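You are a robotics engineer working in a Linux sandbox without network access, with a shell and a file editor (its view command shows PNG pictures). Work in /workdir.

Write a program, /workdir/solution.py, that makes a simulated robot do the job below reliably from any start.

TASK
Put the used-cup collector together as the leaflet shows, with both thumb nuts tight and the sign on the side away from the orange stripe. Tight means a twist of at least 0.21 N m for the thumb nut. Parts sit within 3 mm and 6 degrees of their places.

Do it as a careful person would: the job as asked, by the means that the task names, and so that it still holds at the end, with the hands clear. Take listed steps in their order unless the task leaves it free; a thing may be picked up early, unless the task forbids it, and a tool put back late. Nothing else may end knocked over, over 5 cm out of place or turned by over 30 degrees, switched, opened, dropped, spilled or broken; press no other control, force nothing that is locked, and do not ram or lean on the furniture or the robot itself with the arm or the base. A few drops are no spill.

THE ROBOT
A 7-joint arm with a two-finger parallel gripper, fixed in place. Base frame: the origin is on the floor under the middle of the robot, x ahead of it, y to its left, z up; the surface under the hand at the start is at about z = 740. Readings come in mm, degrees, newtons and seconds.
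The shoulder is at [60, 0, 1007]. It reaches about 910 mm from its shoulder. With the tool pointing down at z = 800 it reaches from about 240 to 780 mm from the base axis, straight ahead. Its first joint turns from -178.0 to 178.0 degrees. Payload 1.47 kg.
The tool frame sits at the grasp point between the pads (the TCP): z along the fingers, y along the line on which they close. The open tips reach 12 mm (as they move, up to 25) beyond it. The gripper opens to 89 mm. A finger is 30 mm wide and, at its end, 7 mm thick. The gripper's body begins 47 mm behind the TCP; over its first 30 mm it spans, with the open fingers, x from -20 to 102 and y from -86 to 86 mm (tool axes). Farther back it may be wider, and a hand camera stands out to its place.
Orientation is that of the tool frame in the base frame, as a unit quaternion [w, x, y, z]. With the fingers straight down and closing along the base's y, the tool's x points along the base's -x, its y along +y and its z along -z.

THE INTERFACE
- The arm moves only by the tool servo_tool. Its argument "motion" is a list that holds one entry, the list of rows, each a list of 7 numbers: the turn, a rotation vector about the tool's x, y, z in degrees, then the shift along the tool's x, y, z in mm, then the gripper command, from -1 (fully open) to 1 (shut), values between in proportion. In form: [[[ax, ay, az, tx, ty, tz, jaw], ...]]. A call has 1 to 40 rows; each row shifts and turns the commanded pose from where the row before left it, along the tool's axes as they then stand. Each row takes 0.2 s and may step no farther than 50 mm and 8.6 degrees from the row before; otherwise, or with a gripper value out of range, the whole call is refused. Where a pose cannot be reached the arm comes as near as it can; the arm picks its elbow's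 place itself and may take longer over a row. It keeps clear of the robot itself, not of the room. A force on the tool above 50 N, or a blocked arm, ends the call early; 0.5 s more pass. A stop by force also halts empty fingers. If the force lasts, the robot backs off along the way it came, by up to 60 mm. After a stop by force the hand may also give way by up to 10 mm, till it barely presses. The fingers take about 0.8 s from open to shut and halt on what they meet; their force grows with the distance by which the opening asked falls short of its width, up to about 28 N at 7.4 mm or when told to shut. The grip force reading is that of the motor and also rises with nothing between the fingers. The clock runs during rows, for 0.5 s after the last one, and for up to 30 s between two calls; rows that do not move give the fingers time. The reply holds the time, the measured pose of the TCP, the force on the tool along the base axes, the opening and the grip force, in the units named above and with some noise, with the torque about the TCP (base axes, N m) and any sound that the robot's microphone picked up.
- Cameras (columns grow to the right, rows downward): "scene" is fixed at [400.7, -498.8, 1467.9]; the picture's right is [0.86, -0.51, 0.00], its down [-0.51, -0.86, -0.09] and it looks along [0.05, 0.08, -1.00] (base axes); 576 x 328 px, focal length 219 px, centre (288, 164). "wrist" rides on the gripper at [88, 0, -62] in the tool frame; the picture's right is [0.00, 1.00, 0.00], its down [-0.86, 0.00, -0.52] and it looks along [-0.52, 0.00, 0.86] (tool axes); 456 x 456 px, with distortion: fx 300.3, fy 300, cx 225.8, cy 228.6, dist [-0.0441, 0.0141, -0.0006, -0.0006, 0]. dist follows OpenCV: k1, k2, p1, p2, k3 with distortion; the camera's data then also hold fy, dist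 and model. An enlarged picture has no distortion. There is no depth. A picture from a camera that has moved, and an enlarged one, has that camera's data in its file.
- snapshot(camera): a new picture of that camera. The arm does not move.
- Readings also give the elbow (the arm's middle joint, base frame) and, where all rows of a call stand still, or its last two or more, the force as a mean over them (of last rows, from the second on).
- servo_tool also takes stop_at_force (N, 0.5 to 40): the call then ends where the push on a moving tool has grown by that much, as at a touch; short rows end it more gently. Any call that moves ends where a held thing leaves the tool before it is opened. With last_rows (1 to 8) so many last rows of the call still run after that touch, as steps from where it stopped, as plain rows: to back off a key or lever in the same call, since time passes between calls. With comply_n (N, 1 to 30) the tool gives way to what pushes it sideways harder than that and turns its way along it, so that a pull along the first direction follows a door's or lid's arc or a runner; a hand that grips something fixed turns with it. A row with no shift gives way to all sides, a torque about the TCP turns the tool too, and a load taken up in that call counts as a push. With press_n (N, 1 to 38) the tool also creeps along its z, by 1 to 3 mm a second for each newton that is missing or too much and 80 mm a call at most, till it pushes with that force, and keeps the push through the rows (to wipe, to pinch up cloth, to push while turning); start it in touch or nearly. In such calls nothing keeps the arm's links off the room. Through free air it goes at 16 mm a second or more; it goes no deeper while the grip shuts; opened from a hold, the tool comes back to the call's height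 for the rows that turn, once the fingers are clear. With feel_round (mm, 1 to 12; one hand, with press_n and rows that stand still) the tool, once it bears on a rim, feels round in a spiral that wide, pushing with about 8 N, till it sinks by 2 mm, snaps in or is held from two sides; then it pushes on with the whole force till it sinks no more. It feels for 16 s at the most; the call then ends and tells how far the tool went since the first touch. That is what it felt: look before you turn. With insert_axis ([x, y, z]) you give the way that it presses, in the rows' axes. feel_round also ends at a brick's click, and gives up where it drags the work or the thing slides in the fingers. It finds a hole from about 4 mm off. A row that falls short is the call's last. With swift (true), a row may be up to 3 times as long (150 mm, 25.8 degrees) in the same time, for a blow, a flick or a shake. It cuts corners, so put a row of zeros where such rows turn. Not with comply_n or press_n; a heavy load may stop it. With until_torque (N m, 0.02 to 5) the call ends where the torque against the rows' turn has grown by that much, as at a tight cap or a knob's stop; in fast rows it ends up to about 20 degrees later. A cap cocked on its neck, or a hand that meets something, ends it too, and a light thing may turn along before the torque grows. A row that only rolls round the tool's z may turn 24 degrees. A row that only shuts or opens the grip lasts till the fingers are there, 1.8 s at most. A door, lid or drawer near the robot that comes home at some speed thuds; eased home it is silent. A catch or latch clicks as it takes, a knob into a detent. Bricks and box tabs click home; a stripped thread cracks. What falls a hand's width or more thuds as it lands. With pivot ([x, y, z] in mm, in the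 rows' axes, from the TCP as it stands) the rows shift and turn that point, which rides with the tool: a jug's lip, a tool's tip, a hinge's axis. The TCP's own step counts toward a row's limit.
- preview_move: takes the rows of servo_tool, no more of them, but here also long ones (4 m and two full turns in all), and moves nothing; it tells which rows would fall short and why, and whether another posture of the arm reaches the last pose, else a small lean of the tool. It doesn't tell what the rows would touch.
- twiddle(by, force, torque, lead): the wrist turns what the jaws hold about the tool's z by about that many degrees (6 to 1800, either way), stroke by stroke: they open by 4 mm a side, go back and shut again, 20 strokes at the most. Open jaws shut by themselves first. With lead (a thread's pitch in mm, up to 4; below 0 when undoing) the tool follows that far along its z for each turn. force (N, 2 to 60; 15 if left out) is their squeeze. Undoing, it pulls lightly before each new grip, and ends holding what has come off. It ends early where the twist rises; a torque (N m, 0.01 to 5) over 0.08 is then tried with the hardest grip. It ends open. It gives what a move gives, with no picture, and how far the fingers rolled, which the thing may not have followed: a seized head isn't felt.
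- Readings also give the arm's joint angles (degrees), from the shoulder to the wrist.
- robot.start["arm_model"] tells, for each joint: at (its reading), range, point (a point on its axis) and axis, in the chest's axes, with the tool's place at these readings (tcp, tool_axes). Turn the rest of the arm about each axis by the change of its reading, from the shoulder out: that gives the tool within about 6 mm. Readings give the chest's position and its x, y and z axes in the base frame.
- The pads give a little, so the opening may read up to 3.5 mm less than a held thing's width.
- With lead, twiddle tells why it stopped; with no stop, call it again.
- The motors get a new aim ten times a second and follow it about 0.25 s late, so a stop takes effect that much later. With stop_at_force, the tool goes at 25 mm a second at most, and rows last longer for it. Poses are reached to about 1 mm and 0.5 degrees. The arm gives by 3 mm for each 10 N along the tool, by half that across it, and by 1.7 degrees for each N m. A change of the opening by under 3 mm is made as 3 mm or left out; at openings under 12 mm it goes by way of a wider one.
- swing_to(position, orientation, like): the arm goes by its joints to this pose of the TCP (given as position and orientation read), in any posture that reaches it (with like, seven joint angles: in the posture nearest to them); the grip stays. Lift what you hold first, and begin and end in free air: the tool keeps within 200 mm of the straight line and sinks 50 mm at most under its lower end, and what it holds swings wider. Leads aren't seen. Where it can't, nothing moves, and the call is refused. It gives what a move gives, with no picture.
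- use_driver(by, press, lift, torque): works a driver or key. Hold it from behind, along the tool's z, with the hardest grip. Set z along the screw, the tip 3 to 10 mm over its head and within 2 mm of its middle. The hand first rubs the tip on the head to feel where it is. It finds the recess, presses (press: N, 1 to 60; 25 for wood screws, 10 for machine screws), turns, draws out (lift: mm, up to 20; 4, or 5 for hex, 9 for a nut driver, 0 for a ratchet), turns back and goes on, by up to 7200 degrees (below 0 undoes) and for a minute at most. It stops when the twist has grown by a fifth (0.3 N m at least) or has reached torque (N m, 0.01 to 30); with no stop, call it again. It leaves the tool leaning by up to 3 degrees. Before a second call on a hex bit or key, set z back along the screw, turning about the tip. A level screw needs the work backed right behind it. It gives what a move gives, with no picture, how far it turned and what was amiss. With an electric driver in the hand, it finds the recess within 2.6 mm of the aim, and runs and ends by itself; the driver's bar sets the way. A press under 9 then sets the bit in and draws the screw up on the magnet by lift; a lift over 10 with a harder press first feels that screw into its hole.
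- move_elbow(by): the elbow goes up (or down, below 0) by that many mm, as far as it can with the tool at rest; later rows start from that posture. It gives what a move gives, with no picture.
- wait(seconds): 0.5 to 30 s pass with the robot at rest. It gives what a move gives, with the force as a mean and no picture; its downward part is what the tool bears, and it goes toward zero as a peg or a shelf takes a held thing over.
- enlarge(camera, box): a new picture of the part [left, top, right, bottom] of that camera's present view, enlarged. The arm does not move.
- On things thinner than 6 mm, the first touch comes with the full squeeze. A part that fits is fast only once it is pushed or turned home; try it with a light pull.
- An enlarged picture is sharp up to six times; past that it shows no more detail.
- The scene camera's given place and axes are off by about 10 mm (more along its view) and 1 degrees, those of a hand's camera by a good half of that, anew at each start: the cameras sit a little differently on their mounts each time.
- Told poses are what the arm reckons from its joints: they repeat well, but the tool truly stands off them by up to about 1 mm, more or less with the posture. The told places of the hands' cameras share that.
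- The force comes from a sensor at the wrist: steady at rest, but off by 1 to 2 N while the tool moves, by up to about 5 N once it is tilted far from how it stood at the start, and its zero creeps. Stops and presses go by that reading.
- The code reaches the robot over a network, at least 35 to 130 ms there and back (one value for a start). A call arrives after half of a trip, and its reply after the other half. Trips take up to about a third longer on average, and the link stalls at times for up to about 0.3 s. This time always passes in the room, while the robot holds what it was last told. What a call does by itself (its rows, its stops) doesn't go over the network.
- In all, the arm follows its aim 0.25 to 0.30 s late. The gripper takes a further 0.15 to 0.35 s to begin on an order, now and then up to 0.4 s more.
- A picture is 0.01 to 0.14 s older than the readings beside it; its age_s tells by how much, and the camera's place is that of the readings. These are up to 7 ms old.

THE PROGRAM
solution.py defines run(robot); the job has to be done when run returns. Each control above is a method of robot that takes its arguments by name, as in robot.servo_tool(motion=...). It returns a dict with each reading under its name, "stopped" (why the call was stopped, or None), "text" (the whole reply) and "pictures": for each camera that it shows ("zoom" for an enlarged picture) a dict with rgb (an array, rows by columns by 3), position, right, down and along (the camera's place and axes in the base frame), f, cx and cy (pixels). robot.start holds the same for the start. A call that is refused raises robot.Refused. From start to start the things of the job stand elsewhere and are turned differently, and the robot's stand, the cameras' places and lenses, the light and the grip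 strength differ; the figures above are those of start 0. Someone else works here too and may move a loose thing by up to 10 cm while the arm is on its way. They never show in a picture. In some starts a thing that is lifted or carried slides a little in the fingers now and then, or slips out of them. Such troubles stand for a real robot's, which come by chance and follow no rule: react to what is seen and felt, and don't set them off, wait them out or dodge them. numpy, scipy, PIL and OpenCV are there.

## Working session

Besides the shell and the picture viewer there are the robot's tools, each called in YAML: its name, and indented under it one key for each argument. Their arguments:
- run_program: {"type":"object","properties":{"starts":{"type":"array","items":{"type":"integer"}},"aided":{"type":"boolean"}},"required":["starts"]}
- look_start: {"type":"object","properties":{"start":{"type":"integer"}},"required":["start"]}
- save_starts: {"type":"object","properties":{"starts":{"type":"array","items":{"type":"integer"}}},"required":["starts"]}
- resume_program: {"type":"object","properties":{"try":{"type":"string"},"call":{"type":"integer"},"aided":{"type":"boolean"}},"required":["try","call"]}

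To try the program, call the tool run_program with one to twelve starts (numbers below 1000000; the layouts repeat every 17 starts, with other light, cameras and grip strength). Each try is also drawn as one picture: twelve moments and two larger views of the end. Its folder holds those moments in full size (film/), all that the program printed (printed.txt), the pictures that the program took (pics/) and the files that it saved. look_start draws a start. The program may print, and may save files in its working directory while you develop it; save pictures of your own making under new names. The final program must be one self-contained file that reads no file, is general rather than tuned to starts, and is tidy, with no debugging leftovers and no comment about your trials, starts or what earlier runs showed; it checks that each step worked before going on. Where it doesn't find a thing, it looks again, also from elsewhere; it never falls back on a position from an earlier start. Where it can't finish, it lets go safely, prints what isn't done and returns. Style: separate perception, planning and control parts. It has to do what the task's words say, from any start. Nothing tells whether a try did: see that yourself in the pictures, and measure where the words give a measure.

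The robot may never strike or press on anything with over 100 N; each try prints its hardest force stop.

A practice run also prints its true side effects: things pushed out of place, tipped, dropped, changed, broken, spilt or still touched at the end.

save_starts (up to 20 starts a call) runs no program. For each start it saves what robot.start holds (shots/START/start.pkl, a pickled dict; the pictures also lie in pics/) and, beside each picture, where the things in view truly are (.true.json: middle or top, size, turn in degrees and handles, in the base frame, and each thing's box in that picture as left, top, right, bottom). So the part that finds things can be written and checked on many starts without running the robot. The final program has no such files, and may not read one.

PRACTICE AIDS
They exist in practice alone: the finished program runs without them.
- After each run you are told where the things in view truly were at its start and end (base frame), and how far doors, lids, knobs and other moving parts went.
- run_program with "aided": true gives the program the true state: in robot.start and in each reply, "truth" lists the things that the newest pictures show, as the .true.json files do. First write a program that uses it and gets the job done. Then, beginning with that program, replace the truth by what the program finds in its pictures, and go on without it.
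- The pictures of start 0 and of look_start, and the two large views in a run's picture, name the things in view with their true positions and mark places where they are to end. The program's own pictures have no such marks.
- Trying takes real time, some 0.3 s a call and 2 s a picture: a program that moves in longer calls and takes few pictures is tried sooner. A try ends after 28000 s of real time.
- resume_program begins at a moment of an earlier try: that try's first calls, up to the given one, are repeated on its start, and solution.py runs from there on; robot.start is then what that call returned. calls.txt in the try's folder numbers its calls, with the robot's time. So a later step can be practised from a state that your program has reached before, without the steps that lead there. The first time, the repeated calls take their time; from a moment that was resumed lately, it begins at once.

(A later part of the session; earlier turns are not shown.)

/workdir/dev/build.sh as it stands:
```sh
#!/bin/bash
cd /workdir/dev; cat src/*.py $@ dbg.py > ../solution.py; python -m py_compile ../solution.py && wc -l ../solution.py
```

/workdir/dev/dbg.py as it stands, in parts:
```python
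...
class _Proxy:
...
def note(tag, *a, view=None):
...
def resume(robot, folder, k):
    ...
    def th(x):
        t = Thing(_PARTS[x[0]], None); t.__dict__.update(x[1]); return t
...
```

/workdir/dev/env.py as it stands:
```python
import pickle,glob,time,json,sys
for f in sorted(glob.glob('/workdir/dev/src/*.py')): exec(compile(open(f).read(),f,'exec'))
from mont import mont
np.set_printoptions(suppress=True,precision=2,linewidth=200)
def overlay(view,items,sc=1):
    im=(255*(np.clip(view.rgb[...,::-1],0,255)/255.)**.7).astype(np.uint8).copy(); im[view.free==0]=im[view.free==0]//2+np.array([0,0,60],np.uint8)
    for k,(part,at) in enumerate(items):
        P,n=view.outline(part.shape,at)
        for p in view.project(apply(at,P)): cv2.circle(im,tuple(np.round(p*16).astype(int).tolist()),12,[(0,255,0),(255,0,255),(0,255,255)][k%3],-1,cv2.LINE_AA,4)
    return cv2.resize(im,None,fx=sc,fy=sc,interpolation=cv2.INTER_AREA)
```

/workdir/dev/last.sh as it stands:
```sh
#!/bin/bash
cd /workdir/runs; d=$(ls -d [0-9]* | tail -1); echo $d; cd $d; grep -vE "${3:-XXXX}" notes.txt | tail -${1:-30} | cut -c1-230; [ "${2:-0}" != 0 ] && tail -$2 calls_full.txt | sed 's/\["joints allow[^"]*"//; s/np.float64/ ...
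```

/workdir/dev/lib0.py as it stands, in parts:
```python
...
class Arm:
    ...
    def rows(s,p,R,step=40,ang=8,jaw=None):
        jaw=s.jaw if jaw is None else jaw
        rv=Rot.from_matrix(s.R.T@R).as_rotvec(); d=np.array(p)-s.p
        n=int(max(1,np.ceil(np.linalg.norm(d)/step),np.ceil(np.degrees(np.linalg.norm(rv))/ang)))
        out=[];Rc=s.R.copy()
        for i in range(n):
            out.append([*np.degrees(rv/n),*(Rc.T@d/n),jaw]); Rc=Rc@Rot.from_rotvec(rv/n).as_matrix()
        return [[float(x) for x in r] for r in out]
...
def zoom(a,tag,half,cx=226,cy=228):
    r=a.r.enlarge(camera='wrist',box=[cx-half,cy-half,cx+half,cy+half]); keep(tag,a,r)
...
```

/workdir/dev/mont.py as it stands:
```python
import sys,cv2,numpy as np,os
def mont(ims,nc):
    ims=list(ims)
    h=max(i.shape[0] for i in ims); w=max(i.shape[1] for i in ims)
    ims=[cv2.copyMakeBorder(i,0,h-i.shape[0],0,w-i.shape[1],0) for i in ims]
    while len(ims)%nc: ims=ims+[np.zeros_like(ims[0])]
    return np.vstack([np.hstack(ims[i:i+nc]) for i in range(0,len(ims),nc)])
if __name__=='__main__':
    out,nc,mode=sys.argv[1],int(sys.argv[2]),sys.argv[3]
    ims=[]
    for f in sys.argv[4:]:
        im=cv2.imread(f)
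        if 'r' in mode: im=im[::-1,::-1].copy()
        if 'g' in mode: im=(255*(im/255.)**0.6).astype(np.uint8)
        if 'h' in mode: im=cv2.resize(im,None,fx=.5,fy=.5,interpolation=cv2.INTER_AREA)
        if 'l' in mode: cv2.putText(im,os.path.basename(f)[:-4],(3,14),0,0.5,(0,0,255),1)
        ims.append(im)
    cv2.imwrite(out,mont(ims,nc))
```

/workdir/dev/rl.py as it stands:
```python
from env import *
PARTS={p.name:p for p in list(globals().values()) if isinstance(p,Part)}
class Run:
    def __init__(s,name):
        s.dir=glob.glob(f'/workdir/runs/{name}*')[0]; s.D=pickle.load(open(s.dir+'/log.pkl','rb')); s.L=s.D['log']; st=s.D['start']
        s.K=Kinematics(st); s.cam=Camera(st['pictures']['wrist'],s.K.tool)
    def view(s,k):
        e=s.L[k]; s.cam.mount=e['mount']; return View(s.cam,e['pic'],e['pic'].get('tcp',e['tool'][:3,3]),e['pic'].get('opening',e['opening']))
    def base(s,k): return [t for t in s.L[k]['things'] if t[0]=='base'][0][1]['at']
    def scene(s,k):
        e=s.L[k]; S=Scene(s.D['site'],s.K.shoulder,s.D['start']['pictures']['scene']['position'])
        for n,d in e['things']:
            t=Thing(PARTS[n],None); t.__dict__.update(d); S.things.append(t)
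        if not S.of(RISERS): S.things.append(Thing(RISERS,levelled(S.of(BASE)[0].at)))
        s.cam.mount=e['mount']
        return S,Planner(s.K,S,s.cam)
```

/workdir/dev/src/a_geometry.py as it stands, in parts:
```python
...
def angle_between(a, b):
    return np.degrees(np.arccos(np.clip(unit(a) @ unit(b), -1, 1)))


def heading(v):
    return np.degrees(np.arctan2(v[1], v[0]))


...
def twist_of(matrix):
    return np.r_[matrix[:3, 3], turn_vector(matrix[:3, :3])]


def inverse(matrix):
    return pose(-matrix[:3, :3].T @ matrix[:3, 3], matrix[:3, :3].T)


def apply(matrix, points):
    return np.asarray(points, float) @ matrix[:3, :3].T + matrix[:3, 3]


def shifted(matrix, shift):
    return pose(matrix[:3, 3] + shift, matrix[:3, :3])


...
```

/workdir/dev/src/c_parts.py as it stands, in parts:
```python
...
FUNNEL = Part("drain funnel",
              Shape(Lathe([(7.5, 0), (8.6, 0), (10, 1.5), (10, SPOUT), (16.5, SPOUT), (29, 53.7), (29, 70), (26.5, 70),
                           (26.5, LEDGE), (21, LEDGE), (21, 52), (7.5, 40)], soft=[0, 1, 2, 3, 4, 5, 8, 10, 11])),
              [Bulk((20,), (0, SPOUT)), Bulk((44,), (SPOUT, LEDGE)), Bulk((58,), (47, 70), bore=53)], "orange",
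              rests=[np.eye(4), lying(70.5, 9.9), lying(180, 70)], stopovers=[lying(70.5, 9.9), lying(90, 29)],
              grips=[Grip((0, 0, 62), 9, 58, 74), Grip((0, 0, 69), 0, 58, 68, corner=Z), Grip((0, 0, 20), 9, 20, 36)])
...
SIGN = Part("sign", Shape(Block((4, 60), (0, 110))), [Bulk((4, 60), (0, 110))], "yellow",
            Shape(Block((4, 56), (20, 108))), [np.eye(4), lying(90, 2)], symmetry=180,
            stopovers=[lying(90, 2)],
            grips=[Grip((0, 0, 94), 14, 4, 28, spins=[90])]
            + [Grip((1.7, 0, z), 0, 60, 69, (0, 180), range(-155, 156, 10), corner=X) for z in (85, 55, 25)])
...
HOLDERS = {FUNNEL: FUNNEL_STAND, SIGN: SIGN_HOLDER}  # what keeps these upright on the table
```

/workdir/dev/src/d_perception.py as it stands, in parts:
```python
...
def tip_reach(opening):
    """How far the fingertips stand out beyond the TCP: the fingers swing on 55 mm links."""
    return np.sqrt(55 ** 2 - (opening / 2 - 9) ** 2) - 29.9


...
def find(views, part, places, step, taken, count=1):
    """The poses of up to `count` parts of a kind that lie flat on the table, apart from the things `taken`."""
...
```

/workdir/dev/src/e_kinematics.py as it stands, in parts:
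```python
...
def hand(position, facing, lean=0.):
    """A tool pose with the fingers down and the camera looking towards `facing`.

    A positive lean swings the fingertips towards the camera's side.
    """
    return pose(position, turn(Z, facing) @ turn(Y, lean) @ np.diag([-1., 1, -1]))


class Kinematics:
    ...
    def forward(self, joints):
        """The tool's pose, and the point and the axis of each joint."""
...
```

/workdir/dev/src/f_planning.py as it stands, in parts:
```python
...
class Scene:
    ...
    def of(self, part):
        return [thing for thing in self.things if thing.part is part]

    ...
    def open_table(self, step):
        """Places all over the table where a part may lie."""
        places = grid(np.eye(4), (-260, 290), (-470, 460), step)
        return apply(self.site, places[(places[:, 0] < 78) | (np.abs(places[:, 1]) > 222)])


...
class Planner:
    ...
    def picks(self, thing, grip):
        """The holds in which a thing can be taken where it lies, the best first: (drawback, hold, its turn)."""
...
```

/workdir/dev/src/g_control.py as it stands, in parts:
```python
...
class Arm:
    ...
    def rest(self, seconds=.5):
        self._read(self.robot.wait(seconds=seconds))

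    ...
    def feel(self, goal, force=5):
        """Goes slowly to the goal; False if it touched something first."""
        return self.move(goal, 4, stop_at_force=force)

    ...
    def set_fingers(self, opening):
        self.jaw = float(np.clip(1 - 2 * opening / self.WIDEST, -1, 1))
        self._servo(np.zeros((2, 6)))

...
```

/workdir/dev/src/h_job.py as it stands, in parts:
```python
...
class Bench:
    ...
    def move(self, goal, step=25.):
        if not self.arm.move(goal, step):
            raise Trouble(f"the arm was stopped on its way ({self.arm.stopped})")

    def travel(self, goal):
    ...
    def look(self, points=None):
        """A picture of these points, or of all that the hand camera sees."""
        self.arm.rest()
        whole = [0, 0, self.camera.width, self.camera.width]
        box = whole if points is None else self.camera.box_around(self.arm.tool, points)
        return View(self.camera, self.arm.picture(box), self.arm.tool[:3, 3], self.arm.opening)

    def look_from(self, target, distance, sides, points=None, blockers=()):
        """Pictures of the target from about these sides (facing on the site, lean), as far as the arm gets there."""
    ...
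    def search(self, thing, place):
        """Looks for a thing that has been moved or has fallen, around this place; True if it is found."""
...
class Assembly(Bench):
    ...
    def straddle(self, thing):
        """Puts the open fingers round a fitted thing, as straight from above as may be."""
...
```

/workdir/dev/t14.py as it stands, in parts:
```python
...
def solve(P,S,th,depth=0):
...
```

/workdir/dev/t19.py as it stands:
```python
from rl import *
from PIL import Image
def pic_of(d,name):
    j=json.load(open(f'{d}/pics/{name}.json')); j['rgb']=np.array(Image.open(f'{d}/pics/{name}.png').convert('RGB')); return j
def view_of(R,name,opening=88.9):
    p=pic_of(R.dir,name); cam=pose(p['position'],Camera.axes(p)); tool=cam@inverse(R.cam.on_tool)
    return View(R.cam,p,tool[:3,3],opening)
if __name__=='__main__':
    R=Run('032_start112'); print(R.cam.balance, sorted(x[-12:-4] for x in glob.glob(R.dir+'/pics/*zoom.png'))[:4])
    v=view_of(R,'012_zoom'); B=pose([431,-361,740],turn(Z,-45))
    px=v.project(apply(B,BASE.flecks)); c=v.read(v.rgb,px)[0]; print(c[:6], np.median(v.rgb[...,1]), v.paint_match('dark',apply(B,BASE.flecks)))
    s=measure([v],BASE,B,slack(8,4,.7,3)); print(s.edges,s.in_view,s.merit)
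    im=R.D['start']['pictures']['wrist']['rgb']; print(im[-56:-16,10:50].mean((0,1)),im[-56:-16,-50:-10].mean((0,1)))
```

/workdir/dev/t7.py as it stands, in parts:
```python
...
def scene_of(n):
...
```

```bash
cd /workdir/runs/032_start114; grep -E "TROUBLE|turned|straight|sign " notes.txt | grep -v things| cut -c1-200; grep twiddle calls_full.txt | sed 's/\["joints allow[^"]*"//; s/np.float64//' | cut -c1-330 | tail -3
```

```text
58/226 turned: thumb nut m0.69 e0.69 v1.00 at[  0.  146.9 154.9] tilt0.1 2.50  gap 4.86
59/234 turned: thumb nut m0.69 e0.69 v1.00 at[ -0.1 146.9 151.8] tilt0.1 2.50  gap 1.84
60/242 turned: thumb nut m0.50 e0.50 v1.00 at[ -0.1 147.1 151. ] tilt0.1 0.67  gap 0.97
61/250 turned: thumb nut m0.60 e0.60 v1.00 at[   0.4 -147.   155.3] tilt0.1 2.50  gap 5.35
62/258 turned: thumb nut m0.57 e0.57 v1.00 at[   0.3 -147.1  152.9] tilt0.1 2.50  gap 2.89
63/266 turned: thumb nut m0.46 e0.46 v1.00 at[   0.2 -147.3  151.1] tilt0.1 1.51 it turns too hard, or the strokes slip, at about 0.42 N m gap 1.08
64/274 turned: thumb nut m0.60 e0.60 v1.00 at[   0.1 -147.   151.5] tilt0.0 2.50 the twist at the wrist rose to the torque asked for gap 1.52
65/282 turned: thumb nut m0.66 e0.66 v1.00 at[ -0.1 146.8 150.5] tilt0.1 2.50 the twist at the wrist rose to the torque asked for gap 0.54
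66/290 turned: thumb nut m0.58 e0.58 v1.00 at[   0.1 -146.9  151.1] tilt0.1 2.50 the twist at the wrist rose to the torque asked for gap 1.13
92/378 locate: sign m0.88 e0.88 v0.81 at[ -91.1 -336.8    0.1] tilt1.2
93/383 before grasp: sign m0.92 e0.92 v0.80 at[ -94.7 -334.9    0.4] tilt1.5 [   0.      0.    104.65  127.28 -127.28   -0.  ]
95/390 in hand: sign m0.92 e0.92 v0.52 at[ -94.9 -333.8   39.8] tilt1.5 [ 0.03 -0.04  0.44 -0.03 -0.18  0.03] 4.00 [ 0.7 -0.5  1.2]
96/394 in hand: sign m0.94 e0.94 v0.52 at[ 44.4   0.3 182.4] tilt0.1 [ 0.   -0.01  0.24 -0.01  0.05 -0.07] 4.00 [ 0.9 -0.5  1.4]
99/400 fitted: sign m0.52 e0.52 v0.90 at[ 43.    1.  150.7] tilt1.1 [-2.61  1.    0.29  0.99  0.61  3.39]
101/409 straight: sign m0.82 e0.82 v0.81 at[ 45.1   0.2 150.4] tilt4.0 [-0.49  0.2  -0.02 -0.06  4.07 -0.04]
102/410 TROUBLE: the sign leans in its slot
103/420 straight: sign m0.74 e0.74 v0.73 at[ 45.9   0.6 150.2] tilt3.7 [ 0.28  0.54 -0.29 -0.02 -3.65  0.18]
104/421 TROUBLE: the sign leans in its slot
105/431 straight: sign m0.90 e0.90 v0.89 at[ 45.6  -0.3 150.3] tilt1.5 [ 0.01 -0.36 -0.13 -0.15  1.52  0.  ]
272 twiddle {'by': 900.0, 'lead': (1.25), 'torque': 0.3} -> [459.3, -196.8, 919.1] [0.4, 0.3, 1.3] [-0.03, 0.06, -0.02] 44.5 0.1 the twist at the wrist rose to the torque asked for []
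280 twiddle {'by': 900.0, 'lead': (1.25), 'torque': 0.3} -> [459.8, 97.0, 918.6] [0.5, 0.3, 1.3] [-0.03, 0.07, -0.02] 45.2 0.0 the twist at the wrist rose to the torque asked for []
288 twiddle {'by': 900.0, 'lead': (1.25), 'torque': 0.3} -> [460.4, -196.5, 919.4] [1.1, 0.4, 0.9] [-0.03, 0.17, -0.02] 44.5 0.1 the twist at the wrist rose to the torque asked for []
```

```bash
cd /workdir/dev; python mont.py m1.png 4 x ../runs/032_start113/n07[6-9].png ../runs/032_start113/n08[0-2].png ../runs/032_start113/n075.png; cat > t21.py <<'EOF'
from rl import *
R=Run('032_start113'); S,P=R.scene(83); b=R.base(83); th=S.of(FUNNEL)[0]
print([(t.part.name,(inverse(b)@t.at)[:3,3].round()) for t in S.things if t.loose or t.part in HOLDERS.values()], (inverse(b)@th.at)[:3,2], np.linalg.norm(th.at[:2,3]-R.K.shoulder[:2]))
for g in FUNNEL.grips: print([(round(d),round(angle_between(h[:3,2],-Z)),round(angle_between((th.at@sp@h)[:3,2],-Z))) for d,h,sp in P.picks(th,g)])
EOF
python t21.py; cat ../runs/0[23]*/calls_full.txt | grep -o "'like': \[[^]]*\]} ->" | sed "s/'like': \[//; s/\]} ->//" | python -c "
import sys,numpy as np
a=np.array([[float(x) for x in l.split(',')] for l in sys.stdin]); print(len(a)); np.set_printoptions(suppress=True); print(a[np.argsort(a[:,1])[:8]]); print(a[np.argsort(-a[:,3])[:5]])"; grep -h REFUSED ../runs/0[23]*/calls_full.txt | grep -o "like.*" | sort | uniq -c | head
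```

```text
[('sign', array([ -93., -336.,   -0.])), ('strainer', array([  95., -349.,   -1.])), ("funnel's stand", array([ -31., -315.,   -0.])), ("sign's holder", array([ -93., -336.,   -0.])), ('drain funnel', array([ 153., -228.,   10.]))] [ 0.73 -0.6   0.33] 677.0234060978893
[]
[]
[]
[]
[]
[]
769
[[ 34.8 -78.8   0.  147.8 -17.2  85.   32.3]
 [ 36.8 -78.4   0.  147.6 -18.3  85.5  34.7]
 [ 16.  -61.    0.  147.   -9.4  64.4  18.4]
 [-13.2 -59.7   0.  146.6   7.4  62.9 -14.4]
 [-14.8 -59.    0.  146.4   8.5  62.7 -16.6]
 [  9.9 -52.7   0.  145.7  -6.3  56.5  12.3]
 [  9.9 -52.7   0.  145.7  -6.3  56.5  12.3]
 [-10.2 -52.5   0.  157.1   7.2  45.  -13.6]]
[[ -41.3  -36.     0.   173.5    0.    42.6 -116.2]
 [ -41.3  -36.3    0.   173.4    0.    42.9  -11.3]
 [  -1.7  -41.5    0.   171.8   -1.8   54.4    1. ]
 [  11.9  -37.     0.   170.1    0.2   48.   -78.3]
 [  12.   -37.     0.   170.     0.1   47.9  -78. ]]
      1 like': [-149.2, -14.6, 0.0, 120.8, -0.0, 42.8, 0.0]} REFUSED it found no way there; nothing moved
      1 like': [-149.2, -32.6, 0.0, 135.3, -0.0, 46.3, 0.0]} REFUSED it found no way there; nothing moved
      1 like': [-16.9, -87.1, 0.0, 149.2, 8.6, 88.0, -14.8]} REFUSED it found no way there; nothing moved
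      1 like': [-30.4, -50.0, 0.0, 154.3, -10.5, 45.9, 20.0]} REFUSED it found no way there; nothing moved
      1 like': [-30.8, -51.4, 0.0, 152.6, -25.1, 58.1, 53.7]} REFUSED it found no way there; nothing moved
      1 like': [-42.3, -73.3, 0.0, 147.2, 20.3, 82.6, -40.3]} REFUSED it found no way there; nothing moved
      1 like': [-43.5, -45.5, 0.0, 167.9, 33.9, 38.9, -66.0]} REFUSED it found no way there; nothing moved
      1 like': [-50.7, -51.3, 0.0, 149.3, 31.3, 78.2, -86.0]} REFUSED it found no way there; nothing moved
      1 like': [-55.9, -44.6, 0.0, 140.4, 7.0, 54.0, -13.7]} REFUSED it found no way there; nothing moved
      1 like': [-74.0, -56.9, 0.0, 153.9, 28.3, 68.2, -65.9]} REFUSED it found no way there; nothing moved
```

View /workdir/dev/m1.png

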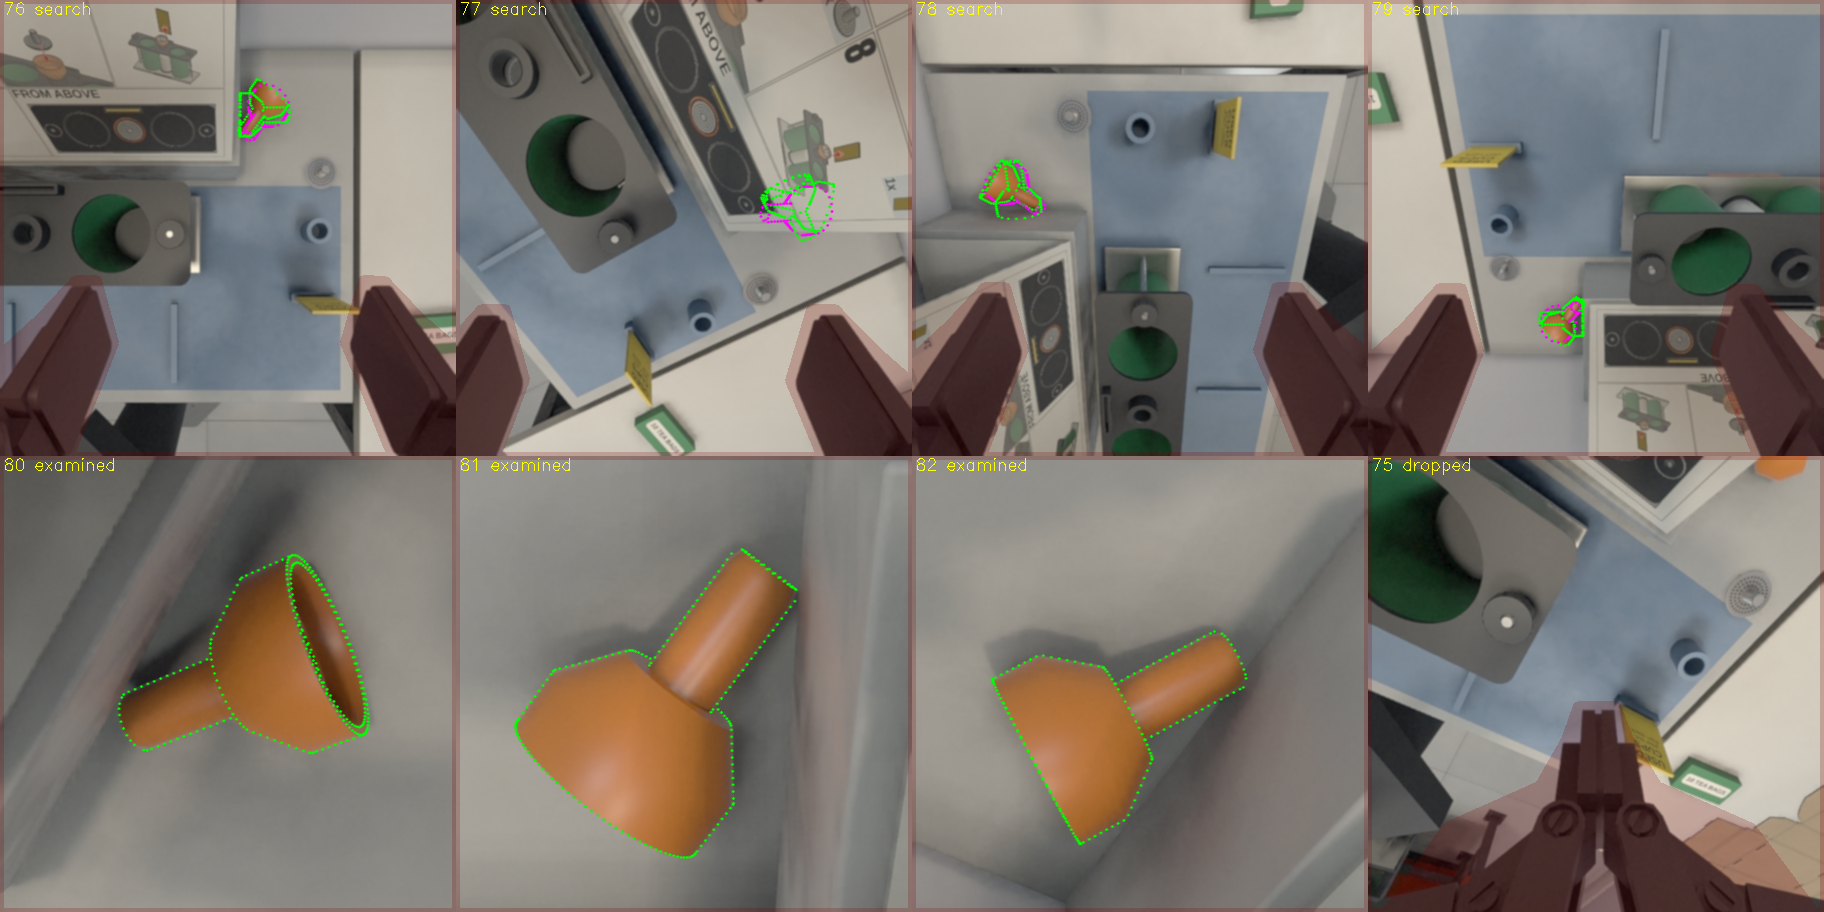

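```bash
cd /workdir/dev; cat > t22.py <<'EOF'
from rl import *
import re
R=Run('032_start113'); K=R.K; rows=[]
for f in glob.glob('/workdir/runs/0[23]*/calls_full.txt'):
    for l in open(f):
        m=re.search(r"'like': \[([^]]*)\]\} (->|REFUSED)",l)
        if m:
            q=np.array(eval(m[1])); T,c,_=K.forward(q); rows.append((m[2]=='->',np.hypot(*c[4,:2]),np.hypot(*c[6,:2]),np.hypot(*T[:2,3]),c[4],q))
seen=set()
for r in sorted(rows,key=lambda r:r[1])[:45]:
    k=(r[0],round(r[1]/3))
    if k not in seen: print(r[0],'%.0f %.0f %.0f'%r[1:4],r[4].round(),r[5].round())
    seen.add(k)
print([('%.0f'%r[1],r[5].round()[[0,1,3]]) for r in rows if not r[0] and r[1]>200])
EOF
python t22.py
```

```text
False 38 151 228 [  38.    7. 1303.] [-17. -87.   0. 149.   9.  88. -15.]
True 73 184 259 [  72.    8. 1310.] [ 35. -79.   0. 148. -17.  85.  32.]
True 74 185 259 [  73.   10. 1311.] [ 37. -78.   0. 148. -18.  86.  35.]
False 96 206 279 [  91.  -28. 1311.] [-42. -73.   0. 147.  20.  83. -40.]
False 148 248 307 [  78. -126. 1252.] [-82. -58.   0. 153.  30.  74. -73.]
False 160 263 326 [  96. -127. 1247.] [-74. -57.   0. 154.  28.  68. -66.]
False 163 260 315 [  65. -150. 1256.] [-88. -52.   0. 150.  31.  74. -80.]
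True 164 278 354 [ 162.   29. 1296.] [ 16. -61.   0. 147.  -9.  64.  18.]
True 171 285 362 [ 169.  -25. 1296.] [-13. -60.   0. 147.   7.  63. -14.]
True 173 288 364 [ 171.  -29. 1296.] [-15. -59.   0. 146.   8.  63. -17.]
True 181 296 373 [-166.  -71. 1282.] [-163.  -33.    0.  135.   -0.   46.    0.]
False 182 296 373 [-164.   78. 1282.] [161. -33.   0. 135.  -0.  46.   0.]
True 183 297 374 [-162.  -84. 1282.] [-159.  -33.    0.  135.   -0.   46.    0.]
False 188 303 379 [-144. -122. 1282.] [-149.  -33.    0.  135.   -0.   46.    0.]
True 192 306 383 [-133. -139. 1282.] [-144.  -33.    0.  135.   -0.   46.    0.]
True 194 308 385 [-125. -148. 1283.] [-141.  -33.    0.  135.   -0.   46.    0.]
False 198 290 332 [ 158. -119. 1260.] [-51. -51.   0. 149.  31.  78. -86.]
True 202 315 392 [-101. -175. 1282.] [-133.  -33.    0.  135.   -0.   46.    0.]
False 203 317 393 [ -95.  180. 1282.] [131. -33.   0. 135.  -0.  46.   0.]
True 204 319 396 [ 203.   25. 1285.] [ 10. -53.   0. 146.  -6.  56.  12.]
False 206 308 374 [ 175. -109. 1131.] [-44. -46.   0. 168.  34.  39. -66.]
True 208 283 283 [ 179. -105. 1076.] [-41. -36.   0. 173.   0.  43. -11.]
False 209 313 370 [ 193.  -79. 1240.] [-31. -51.   0. 153. -25.  58.  54.]
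True 210 325 401 [ 208.  -27. 1215.] [-10. -52.   0. 157.   7.  45. -14.]
True 213 327 404 [ 211.  -31. 1216.] [-12. -52.   0. 157.   8.  45. -16.]
False 213 326 402 [ -61.  204. 1282.] [121. -33.   0. 135.  -0.  46.   0.]
True 215 327 404 [ -56. -207. 1282.] [-119.  -33.    0.  135.   -0.   46.    0.]
True 218 330 407 [ -45. -213. 1283.] [-116.  -33.    0.  135.   -0.   46.    0.]
False 220 333 410 [ 161. -149. 1295.] [-56. -45.   0. 140.   7.  54. -14.]
True 222 335 411 [ -29. -220. 1282.] [-112.  -33.    0.  135.    0.   46.   -0.]
[('214', array([-30., -50., 154.])), ('203', array([131., -33., 135.])), ('292', array([131., -15., 121.])), ('223', array([111., -33., 135.])), ('271', array([161., -15., 121.])), ('287', array([136., -15., 121.])), ('277', array([-149.,  -15.,  121.])), ('342', array([ 81., -15., 121.])), ('213', array([121., -33., 135.])), ('206', array([-44., -46., 168.])), ('209', array([-31., -51., 153.])), ('220', array([-56., -45., 140.]))]
```

```bash
cd /workdir/dev; grep -n "^[0-3]/" ../runs/032_start111/notes.txt | cut -c1-60; cat > x.py <<'EOF'


def experiment(robot):
    if robot.start['time_s'] < 400:
        job = resume(robot, '032_start111', 2); arm = job.arm
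        cam = np.array(job.start['pictures']['scene']['position'])
        for f in (0, 60, -60, 120, -120):
          tool = hand((0, 0, 0), heading(job.scene.site[:3, 0]) + f, -70)
          tool = shifted(tool, cam - 60 * Z - apply(tool @ job.camera.on_tool, 260 * Z))
          if job.kinematics.solve(tool) is not None:
            job.travel(tool); note('cam', f, view=job.look()); break
        arm.set_fingers(0)
        t = job.base.at @ hand((-35, -185, 8 + tip_reach(0) - 4), 0, 0)
        job.travel(shifted(t, 60 * Z)); job.move(t, 10)
        arm.feel(shifted(t, 35 * job.base.at[:3, 1]), 25); print(arm.stopped, arm.force, (inverse(job.base.at) @ arm.tool)[:3, 3])
        job.move(t, 10); job.move(shifted(t, 80 * Z)); job.look_from(job.base.middle, 400, [job.ABOVE])
    else:
        job = resume(robot, '032_start114', 100); arm = job.arm
        sign = job.scene.of(SIGN)[0]
        def tell(tag):
            r = robot.enlarge(camera='wrist', box=[0, 0, 456, 456]); T = {t['name']: t for t in r['truth']}
            s, p = T.get('cup sign'), T.get('top plate')
            print(tag, s and (s['centre'], s.get('tilt')), p and p['centre'], arm.opening)
        tell('start')
        job.straddle(sign); mid = arm.aim; tell('straddled')
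        for side in (1, -1):
            arm.feel(shifted(mid, side * 17.5 * sign.at[:3, 0]), 1.5); job.move(mid, 5); arm.rest(2); tell('pushed %d' % side)
        for w in (7, 7, 5.5, 0, 0):
            arm.set_fingers(w); arm.rest(1); tell('caged'); arm.set_fingers(28); arm.rest(2); tell('released %s' % w)
EOF
./build.sh x.py; grep "^100/" ../runs/032_start114/notes.txt
```

```text
1:0/36 calibration: 8 [ 5.61  0.07  2.11 -0.12 -0.15 -0.14] 
2:1/36 things: 9 [('base', [0.0, 0.0, 0.0, 0.0, 0.0, 0.0]), 
3:2/40 stripe: 1.00 1.00
4:3/44 locate: drain bottle m0.97 e0.97 v1.00 at[  13.6 -291
1877 ../solution.py
100/400 done: sign
```

resume_program:
  try: "032_start111"
  call: 40

```text
start 111: the program ran to its end; ended at 119 s after 18 calls; force stops 0; side effects: none; picture: runs/033_start111/film.png
truly, at the start (base frame, mm): drain bottle middle [236.0, -576.0, 800.0], turned -133.0 degrees; top plate middle [377.0, -226.0, 757.0], turned -133.0 degrees; cup tube middle [598.0, -6.0, 805.0], turned -134.0 degrees; cup tube middle [726.0, -193.0, 805.0], turned 65.0 degrees; drain funnel middle [327.0, -670.0, 775.0], turned -44.0 degrees; strainer middle [215.0, -424.0, 752.0], turned -149.0 degrees; cup sign middle [128.0, -531.0, 795.0], turned -135.0 degrees; thumb nut middle [162.0, -323.0, 747.0], turned -36.0 degrees; thumb nut middle [134.0, -399.0, 747.0], turned -50.0 degrees; cup collector base middle [431.0, -361.0, 824.0], turned -135.0 degrees; cup collector leaflet middle [561.0, -491.0, 973.0], turned -135.0 degrees
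truly, at the end (base frame, mm): drain bottle middle [236.0, -576.0, 800.0], turned -133.0 degrees; top plate middle [377.0, -226.0, 757.0], turned -133.0 degrees; cup tube middle [598.0, -6.0, 805.0], turned -134.0 degrees; cup tube middle [726.0, -193.0, 805.0], turned 65.0 degrees; drain funnel middle [327.0, -670.0, 775.0], turned -44.0 degrees; strainer middle [215.0, -424.0, 752.0], turned -149.0 degrees; cup sign middle [128.0, -531.0, 795.0], turned -135.0 degrees; thumb nut middle [162.0, -323.0, 747.0], turned -36.0 degrees; thumb nut middle [134.0, -399.0, 747.0], turned -50.0 degrees; cup collector leaflet middle [561.0, -491.0, 973.0], turned -135.0 degrees; cup collector base middle [446.0, -348.0, 824.0], turned -136.0 degrees
None [-8.1 -5.9  2. ] [ -35.78 -158.13   30.11]
real 26 s, cpu 2 s
```

resume_program:
  try: "032_start114"
  call: 400
  aided: true

```text
start 114: the program ran to its end; ended at 1060 s after 44 calls; force stops 0; side effects: none; picture: runs/034_start114/film.png
truly, at the start (base frame, mm): drain bottle middle [495.0, -273.0, 800.0], turned -6.0 degrees; top plate middle [269.0, -12.0, 760.0], turned -91.0 degrees; cup tube middle [351.0, 252.0, 805.0], turned 170.0 degrees; cup tube middle [498.0, 317.0, 805.0], turned 59.0 degrees; drain funnel middle [454.0, -332.0, 760.0], turned 110.0 degrees; strainer middle [345.0, -241.0, 752.0], turned -108.0 degrees; cup sign middle [367.0, -385.0, 795.0], turned -90.0 degrees; thumb nut middle [246.0, -379.0, 747.0], turned 42.0 degrees; thumb nut middle [585.0, -378.0, 747.0], turned 82.0 degrees; green tea pack middle [310.0, -560.0, 749.0], turned -86.0 degrees; brown tea-break box left inner wall middle [193.0, -686.0, 741.0], turned to 0.0 degrees (shut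 90.0, open 0.0); brown tea-break box left wall top middle [193.0, -720.0, 741.0], turned to 0.0 degrees (shut 90.0, open 0.0)
truly, at the end (base frame, mm): top plate middle [460.0, -50.0, 895.0], turned -90.0 degrees; cup tube middle [460.0, -131.0, 819.0], turned 140.0 degrees; cup tube middle [460.0, 32.0, 819.0], turned -151.0 degrees; drain funnel middle [460.0, -50.0, 903.0], turned 30.0 degrees; strainer middle [460.0, -50.0, 939.0], turned 102.0 degrees; cup sign middle [502.0, -50.0, 945.0], turned -90.0 degrees; thumb nut middle [460.0, 97.0, 897.0], turned 145.0 degrees; thumb nut middle [460.0, -197.0, 897.0], turned -151.0 degrees; cup collector leaflet middle [644.0, -50.0, 973.0], turned -90.0 degrees; cup collector base middle [460.0, -50.0, 824.0], turned -90.0 degrees
truly, parts that move: brown tea-break box left inner wall turns from 90 (shut) to 0 (open) degrees: 0 at the start, 0 to 0 on the way, 0 at the end; brown tea-break box left wall top turns from 90 (shut) to 0 (open) degrees: 0 at the start, 0 to 0 on the way, 0 at the end; brown tea-break box left outer wall turns from 90 (shut) to 0 (open) degrees: -0 at the start, -0 to -0 on the way, -0 at the end; brown tea-break box left front ear turns from 90 (shut) to 0 (open) degrees: -0 at the start, -0 to -0 on the way, -0 at the end
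start ([502.0, -50.0, 945.0], 4) [460.0, -50.0, 895.0] 27.9
straddled ([502.0, -50.0, 945.0], 4) [460.0, -50.0, 895.0] 27.9
pushed 1 ([508.0, -50.0, 945.0], 4) [460.0, -50.0, 895.0] 27.9
pushed -1 ([502.0, -50.0, 945.0], 4) [460.0, -50.0, 895.0] 27.9
caged ([506.0, -50.0, 945.0], 1) [460.0, -50.0, 895.0] 8.0
released 7 ([506.0, -50.0, 945.0], 1) [460.0, -50.0, 895.0] 27.9
caged ([506.0, -50.0, 945.0], 1) [460.0, -50.0, 895.0] 8.0
released 7 ([506.0, -50.0, 945.0], 1) [460.0, -50.0, 895.0] 27.9
caged ([505.0, -50.0, 945.0], 0) [460.0, -50.0, 895.0] 6.1
released 5.5 ([502.0, -50.0, 945.0], 4) [460.0, -50.0, 895.0] 27.9
caged ([505.0, -50.0, 945.0], 0) [460.0, -50.0, 895.0] 4.0
released 0 ([502.0, -50.0, 945.0], 4) [460.0, -50.0, 895.0] 27.9
caged ([505.0, -50.0, 945.0], 0) [460.0, -50.0, 895.0] 4.0
released 0 ([502.0, -50.0, 945.0], 4) [460.0, -50.0, 895.0] 27.9
real 107 s, cpu 2 s
```

```bash
cd /workdir/runs/033_start111; cat notes.txt | head -3; ls *.png
```

```text
0/46 cam: 0
film.png
n000.png
```

View /workdir/runs/033_start111/n000.png

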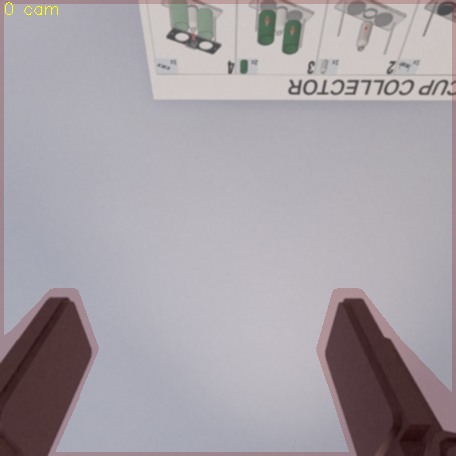

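```bash
cd /workdir/dev; cat > t23.py <<'EOF'
from t19 import *
import t7
for n in range(17):
    S,K,cam=t7.scene_of(n); i=inverse(S.site)
    print(n,[(i@t.at)[:2,3].round().tolist() for t in S.of(FUNNEL)+S.of(SIGN)],end='; ')
print()
for r in ['027_start102','027_start103','027_start105','028_start126','032_start111','032_start113','032_start114']:
    R=Run(r); R.cam.mount=R.L[1]['mount']; R.cam.balance=np.ones(3,np.float32); S,P=R.scene(1); b=R.base(1)
    names=sorted(x.split('/')[-1][:-4] for x in glob.glob(R.dir+'/pics/*zoom.png'))[:9]; V=[view_of(R,n) for n in names]
    th=[t for t in S.things if t.part not in HOLDERS.values()]
    print(r,[(inverse(b)@t.at)[:2,3].round() for t in S.of(FUNNEL)],[[twist_of(inverse(b)@a).round() for a in find(V,h,S.open_table(6),6,th)] for h in HOLDERS.values()])
EOF
python t23.py
```

```text
0 [[20.0, -353.0], [-93.0, -335.0]]; 1 [[-24.0, -355.0], [-94.0, -335.0]]; 2 [[130.0, -292.0], [-93.0, -335.0]]; 3 [[58.0, -312.0], [-93.0, -335.0]]; 4 [[199.0, -335.0], [-93.0, -335.0]]; 5 [[3.0, -356.0], [-93.0, -335.0]]; 6 [[174.0, -256.0], [-94.0, -335.0]]; 7 [[50.0, -349.0], [-94.0, -335.0]]; 8 [[-33.0, -250.0], [-93.0, -335.0]]; 9 [[145.0, -292.0], [-94.0, -334.0]]; 10 [[216.0, -293.0], [-94.0, -334.0]]; 11 [[-32.0, -315.0], [-95.0, -335.0]]; 12 [[-0.0, -314.0], [-93.0, -335.0]]; 13 [[112.0, -310.0], [-94.0, -334.0]]; 14 [[62.0, -328.0], [-94.0, -334.0]]; 15 [[72.0, -279.0], [-94.0, -334.0]]; 16 [[-151.0, -386.0], [-93.0, -335.0]]; 
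027_start102 [array([  19., -353.])] [[array([   6., -335.,    1.,   -0.,   -0.,   45.])], []]
027_start103 [array([ -25., -357.])] [[array([-155., -335.,    1.,   -0.,    1.,   -0.])], [array([ -86., -333.,    2.,   -0.,    0.,  173.])]]
027_start105 [array([  58., -312.])] [[array([   4., -336.,   -1.,    0.,   -0.,   -0.])], [array([ -93., -334.,   -0.,    0.,    0.,   -1.])]]
028_start126 [array([  50., -349.])] [[array([   5., -332.,   -1.,    0.,    0.,    0.])], [array([ -86., -332.,   -2.,    0.,   -0.,   -4.])]]
032_start111 [array([ 146., -292.])] [[array([-178., -229.,    0.,   -1.,    0.,   45.])], [array([ -88., -330.,   -0.,    1.,   -0.,  179.])]]
032_start113 [array([ -31., -315.])] [[array([   4., -336.,   -0.,    0.,   -0.,   45.])], []]
032_start114 [array([  -4., -315.])] [[array([   4., -339.,    0.,   -0.,   -0.,   -0.])], [array([  40., -187.,   -1.,   -0.,    0.,   91.])]]
```

```bash
cd /workdir/runs; cat 027*/notes.txt 028*/notes.txt 032*/notes.txt | grep " carrier:" | sed -E 's/.*carrier: (.*) m[0-9.-]+ e([0-9.-]+) v([0-9.]+).*/\2 \3 \1/' | sort -n | head -14 | tr '\n' ';'; echo; cat 027*/notes.txt 028*/notes.txt 032*/notes.txt | grep " fitted:" | sed -E 's/.*fitted: (.*) m([0-9.-]+) e([0-9.-]+) v([0-9.]+).*/\2 \4 \1/' | sort -n | head -10 | tr '\n' ';'; echo;  cat 027*/notes.txt 028*/notes.txt 032*/notes.txt | grep " locate:" | sed -E 's/.*locate: (.*) m([0-9.-]+) e([0-9.-]+) v([0-9.]+).*/\2 \3 \1/' | sort -n | head -40 | tr '\n' ';'
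```

```text
0.00 0.00 base;0.00 0.00 base;0.00 0.00 base;0.00 0.00 base;0.00 0.00 base;0.00 0.00 base;0.00 0.00 base;0.00 0.00 base;0.00 0.00 base;0.00 0.00 base;0.00 0.00 base;0.00 0.00 base;0.13 0.10 base;0.47 0.03 base;
0.33 0.97 thumb nut;0.34 0.81 sign;0.37 0.98 thumb nut;0.41 0.98 thumb nut;0.43 0.98 thumb nut;0.44 0.98 thumb nut;0.45 0.97 thumb nut;0.48 0.86 sign;0.48 0.98 thumb nut;0.48 0.99 thumb nut;
0.02 0.04 thumb nut;0.52 0.52 top plate;0.52 0.74 cup tube;0.54 0.54 drain bottle;0.54 0.75 cup tube;0.55 0.55 drain bottle;0.55 0.55 drain bottle;0.55 0.55 top plate;0.56 0.56 drain bottle;0.58 0.58 drain bottle;0.60 0.60 top plate;0.61 0.61 drain bottle;0.62 0.62 top plate;0.62 0.62 top plate;0.62 0.83 cup tube;0.64 0.64 strainer;0.64 0.67 cup tube;0.65 0.65 cup tube;0.65 0.65 strainer;0.65 0.65 thumb nut;0.65 0.87 strainer;0.66 0.66 strainer;0.66 0.66 top plate;0.66 0.66 top plate;0.66 0.66 top plate;0.67 0.67 top plate;0.67 0.67 top plate;0.67 0.67 top plate;0.67 0.77 cup tube;0.68 0.68 cup tube;0.69 0.79 cup tube;0.70 0.70 thumb nut;0.71 0.71 thumb nut;0.71 0.71 thumb nut;0.71 0.77 cup tube;0.71 0.81 cup tube;0.72 0.72 thumb nut;0.72 0.78 cup tube;0.73 0.73 cup tube;0.73 0.73 thumb nut;
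```

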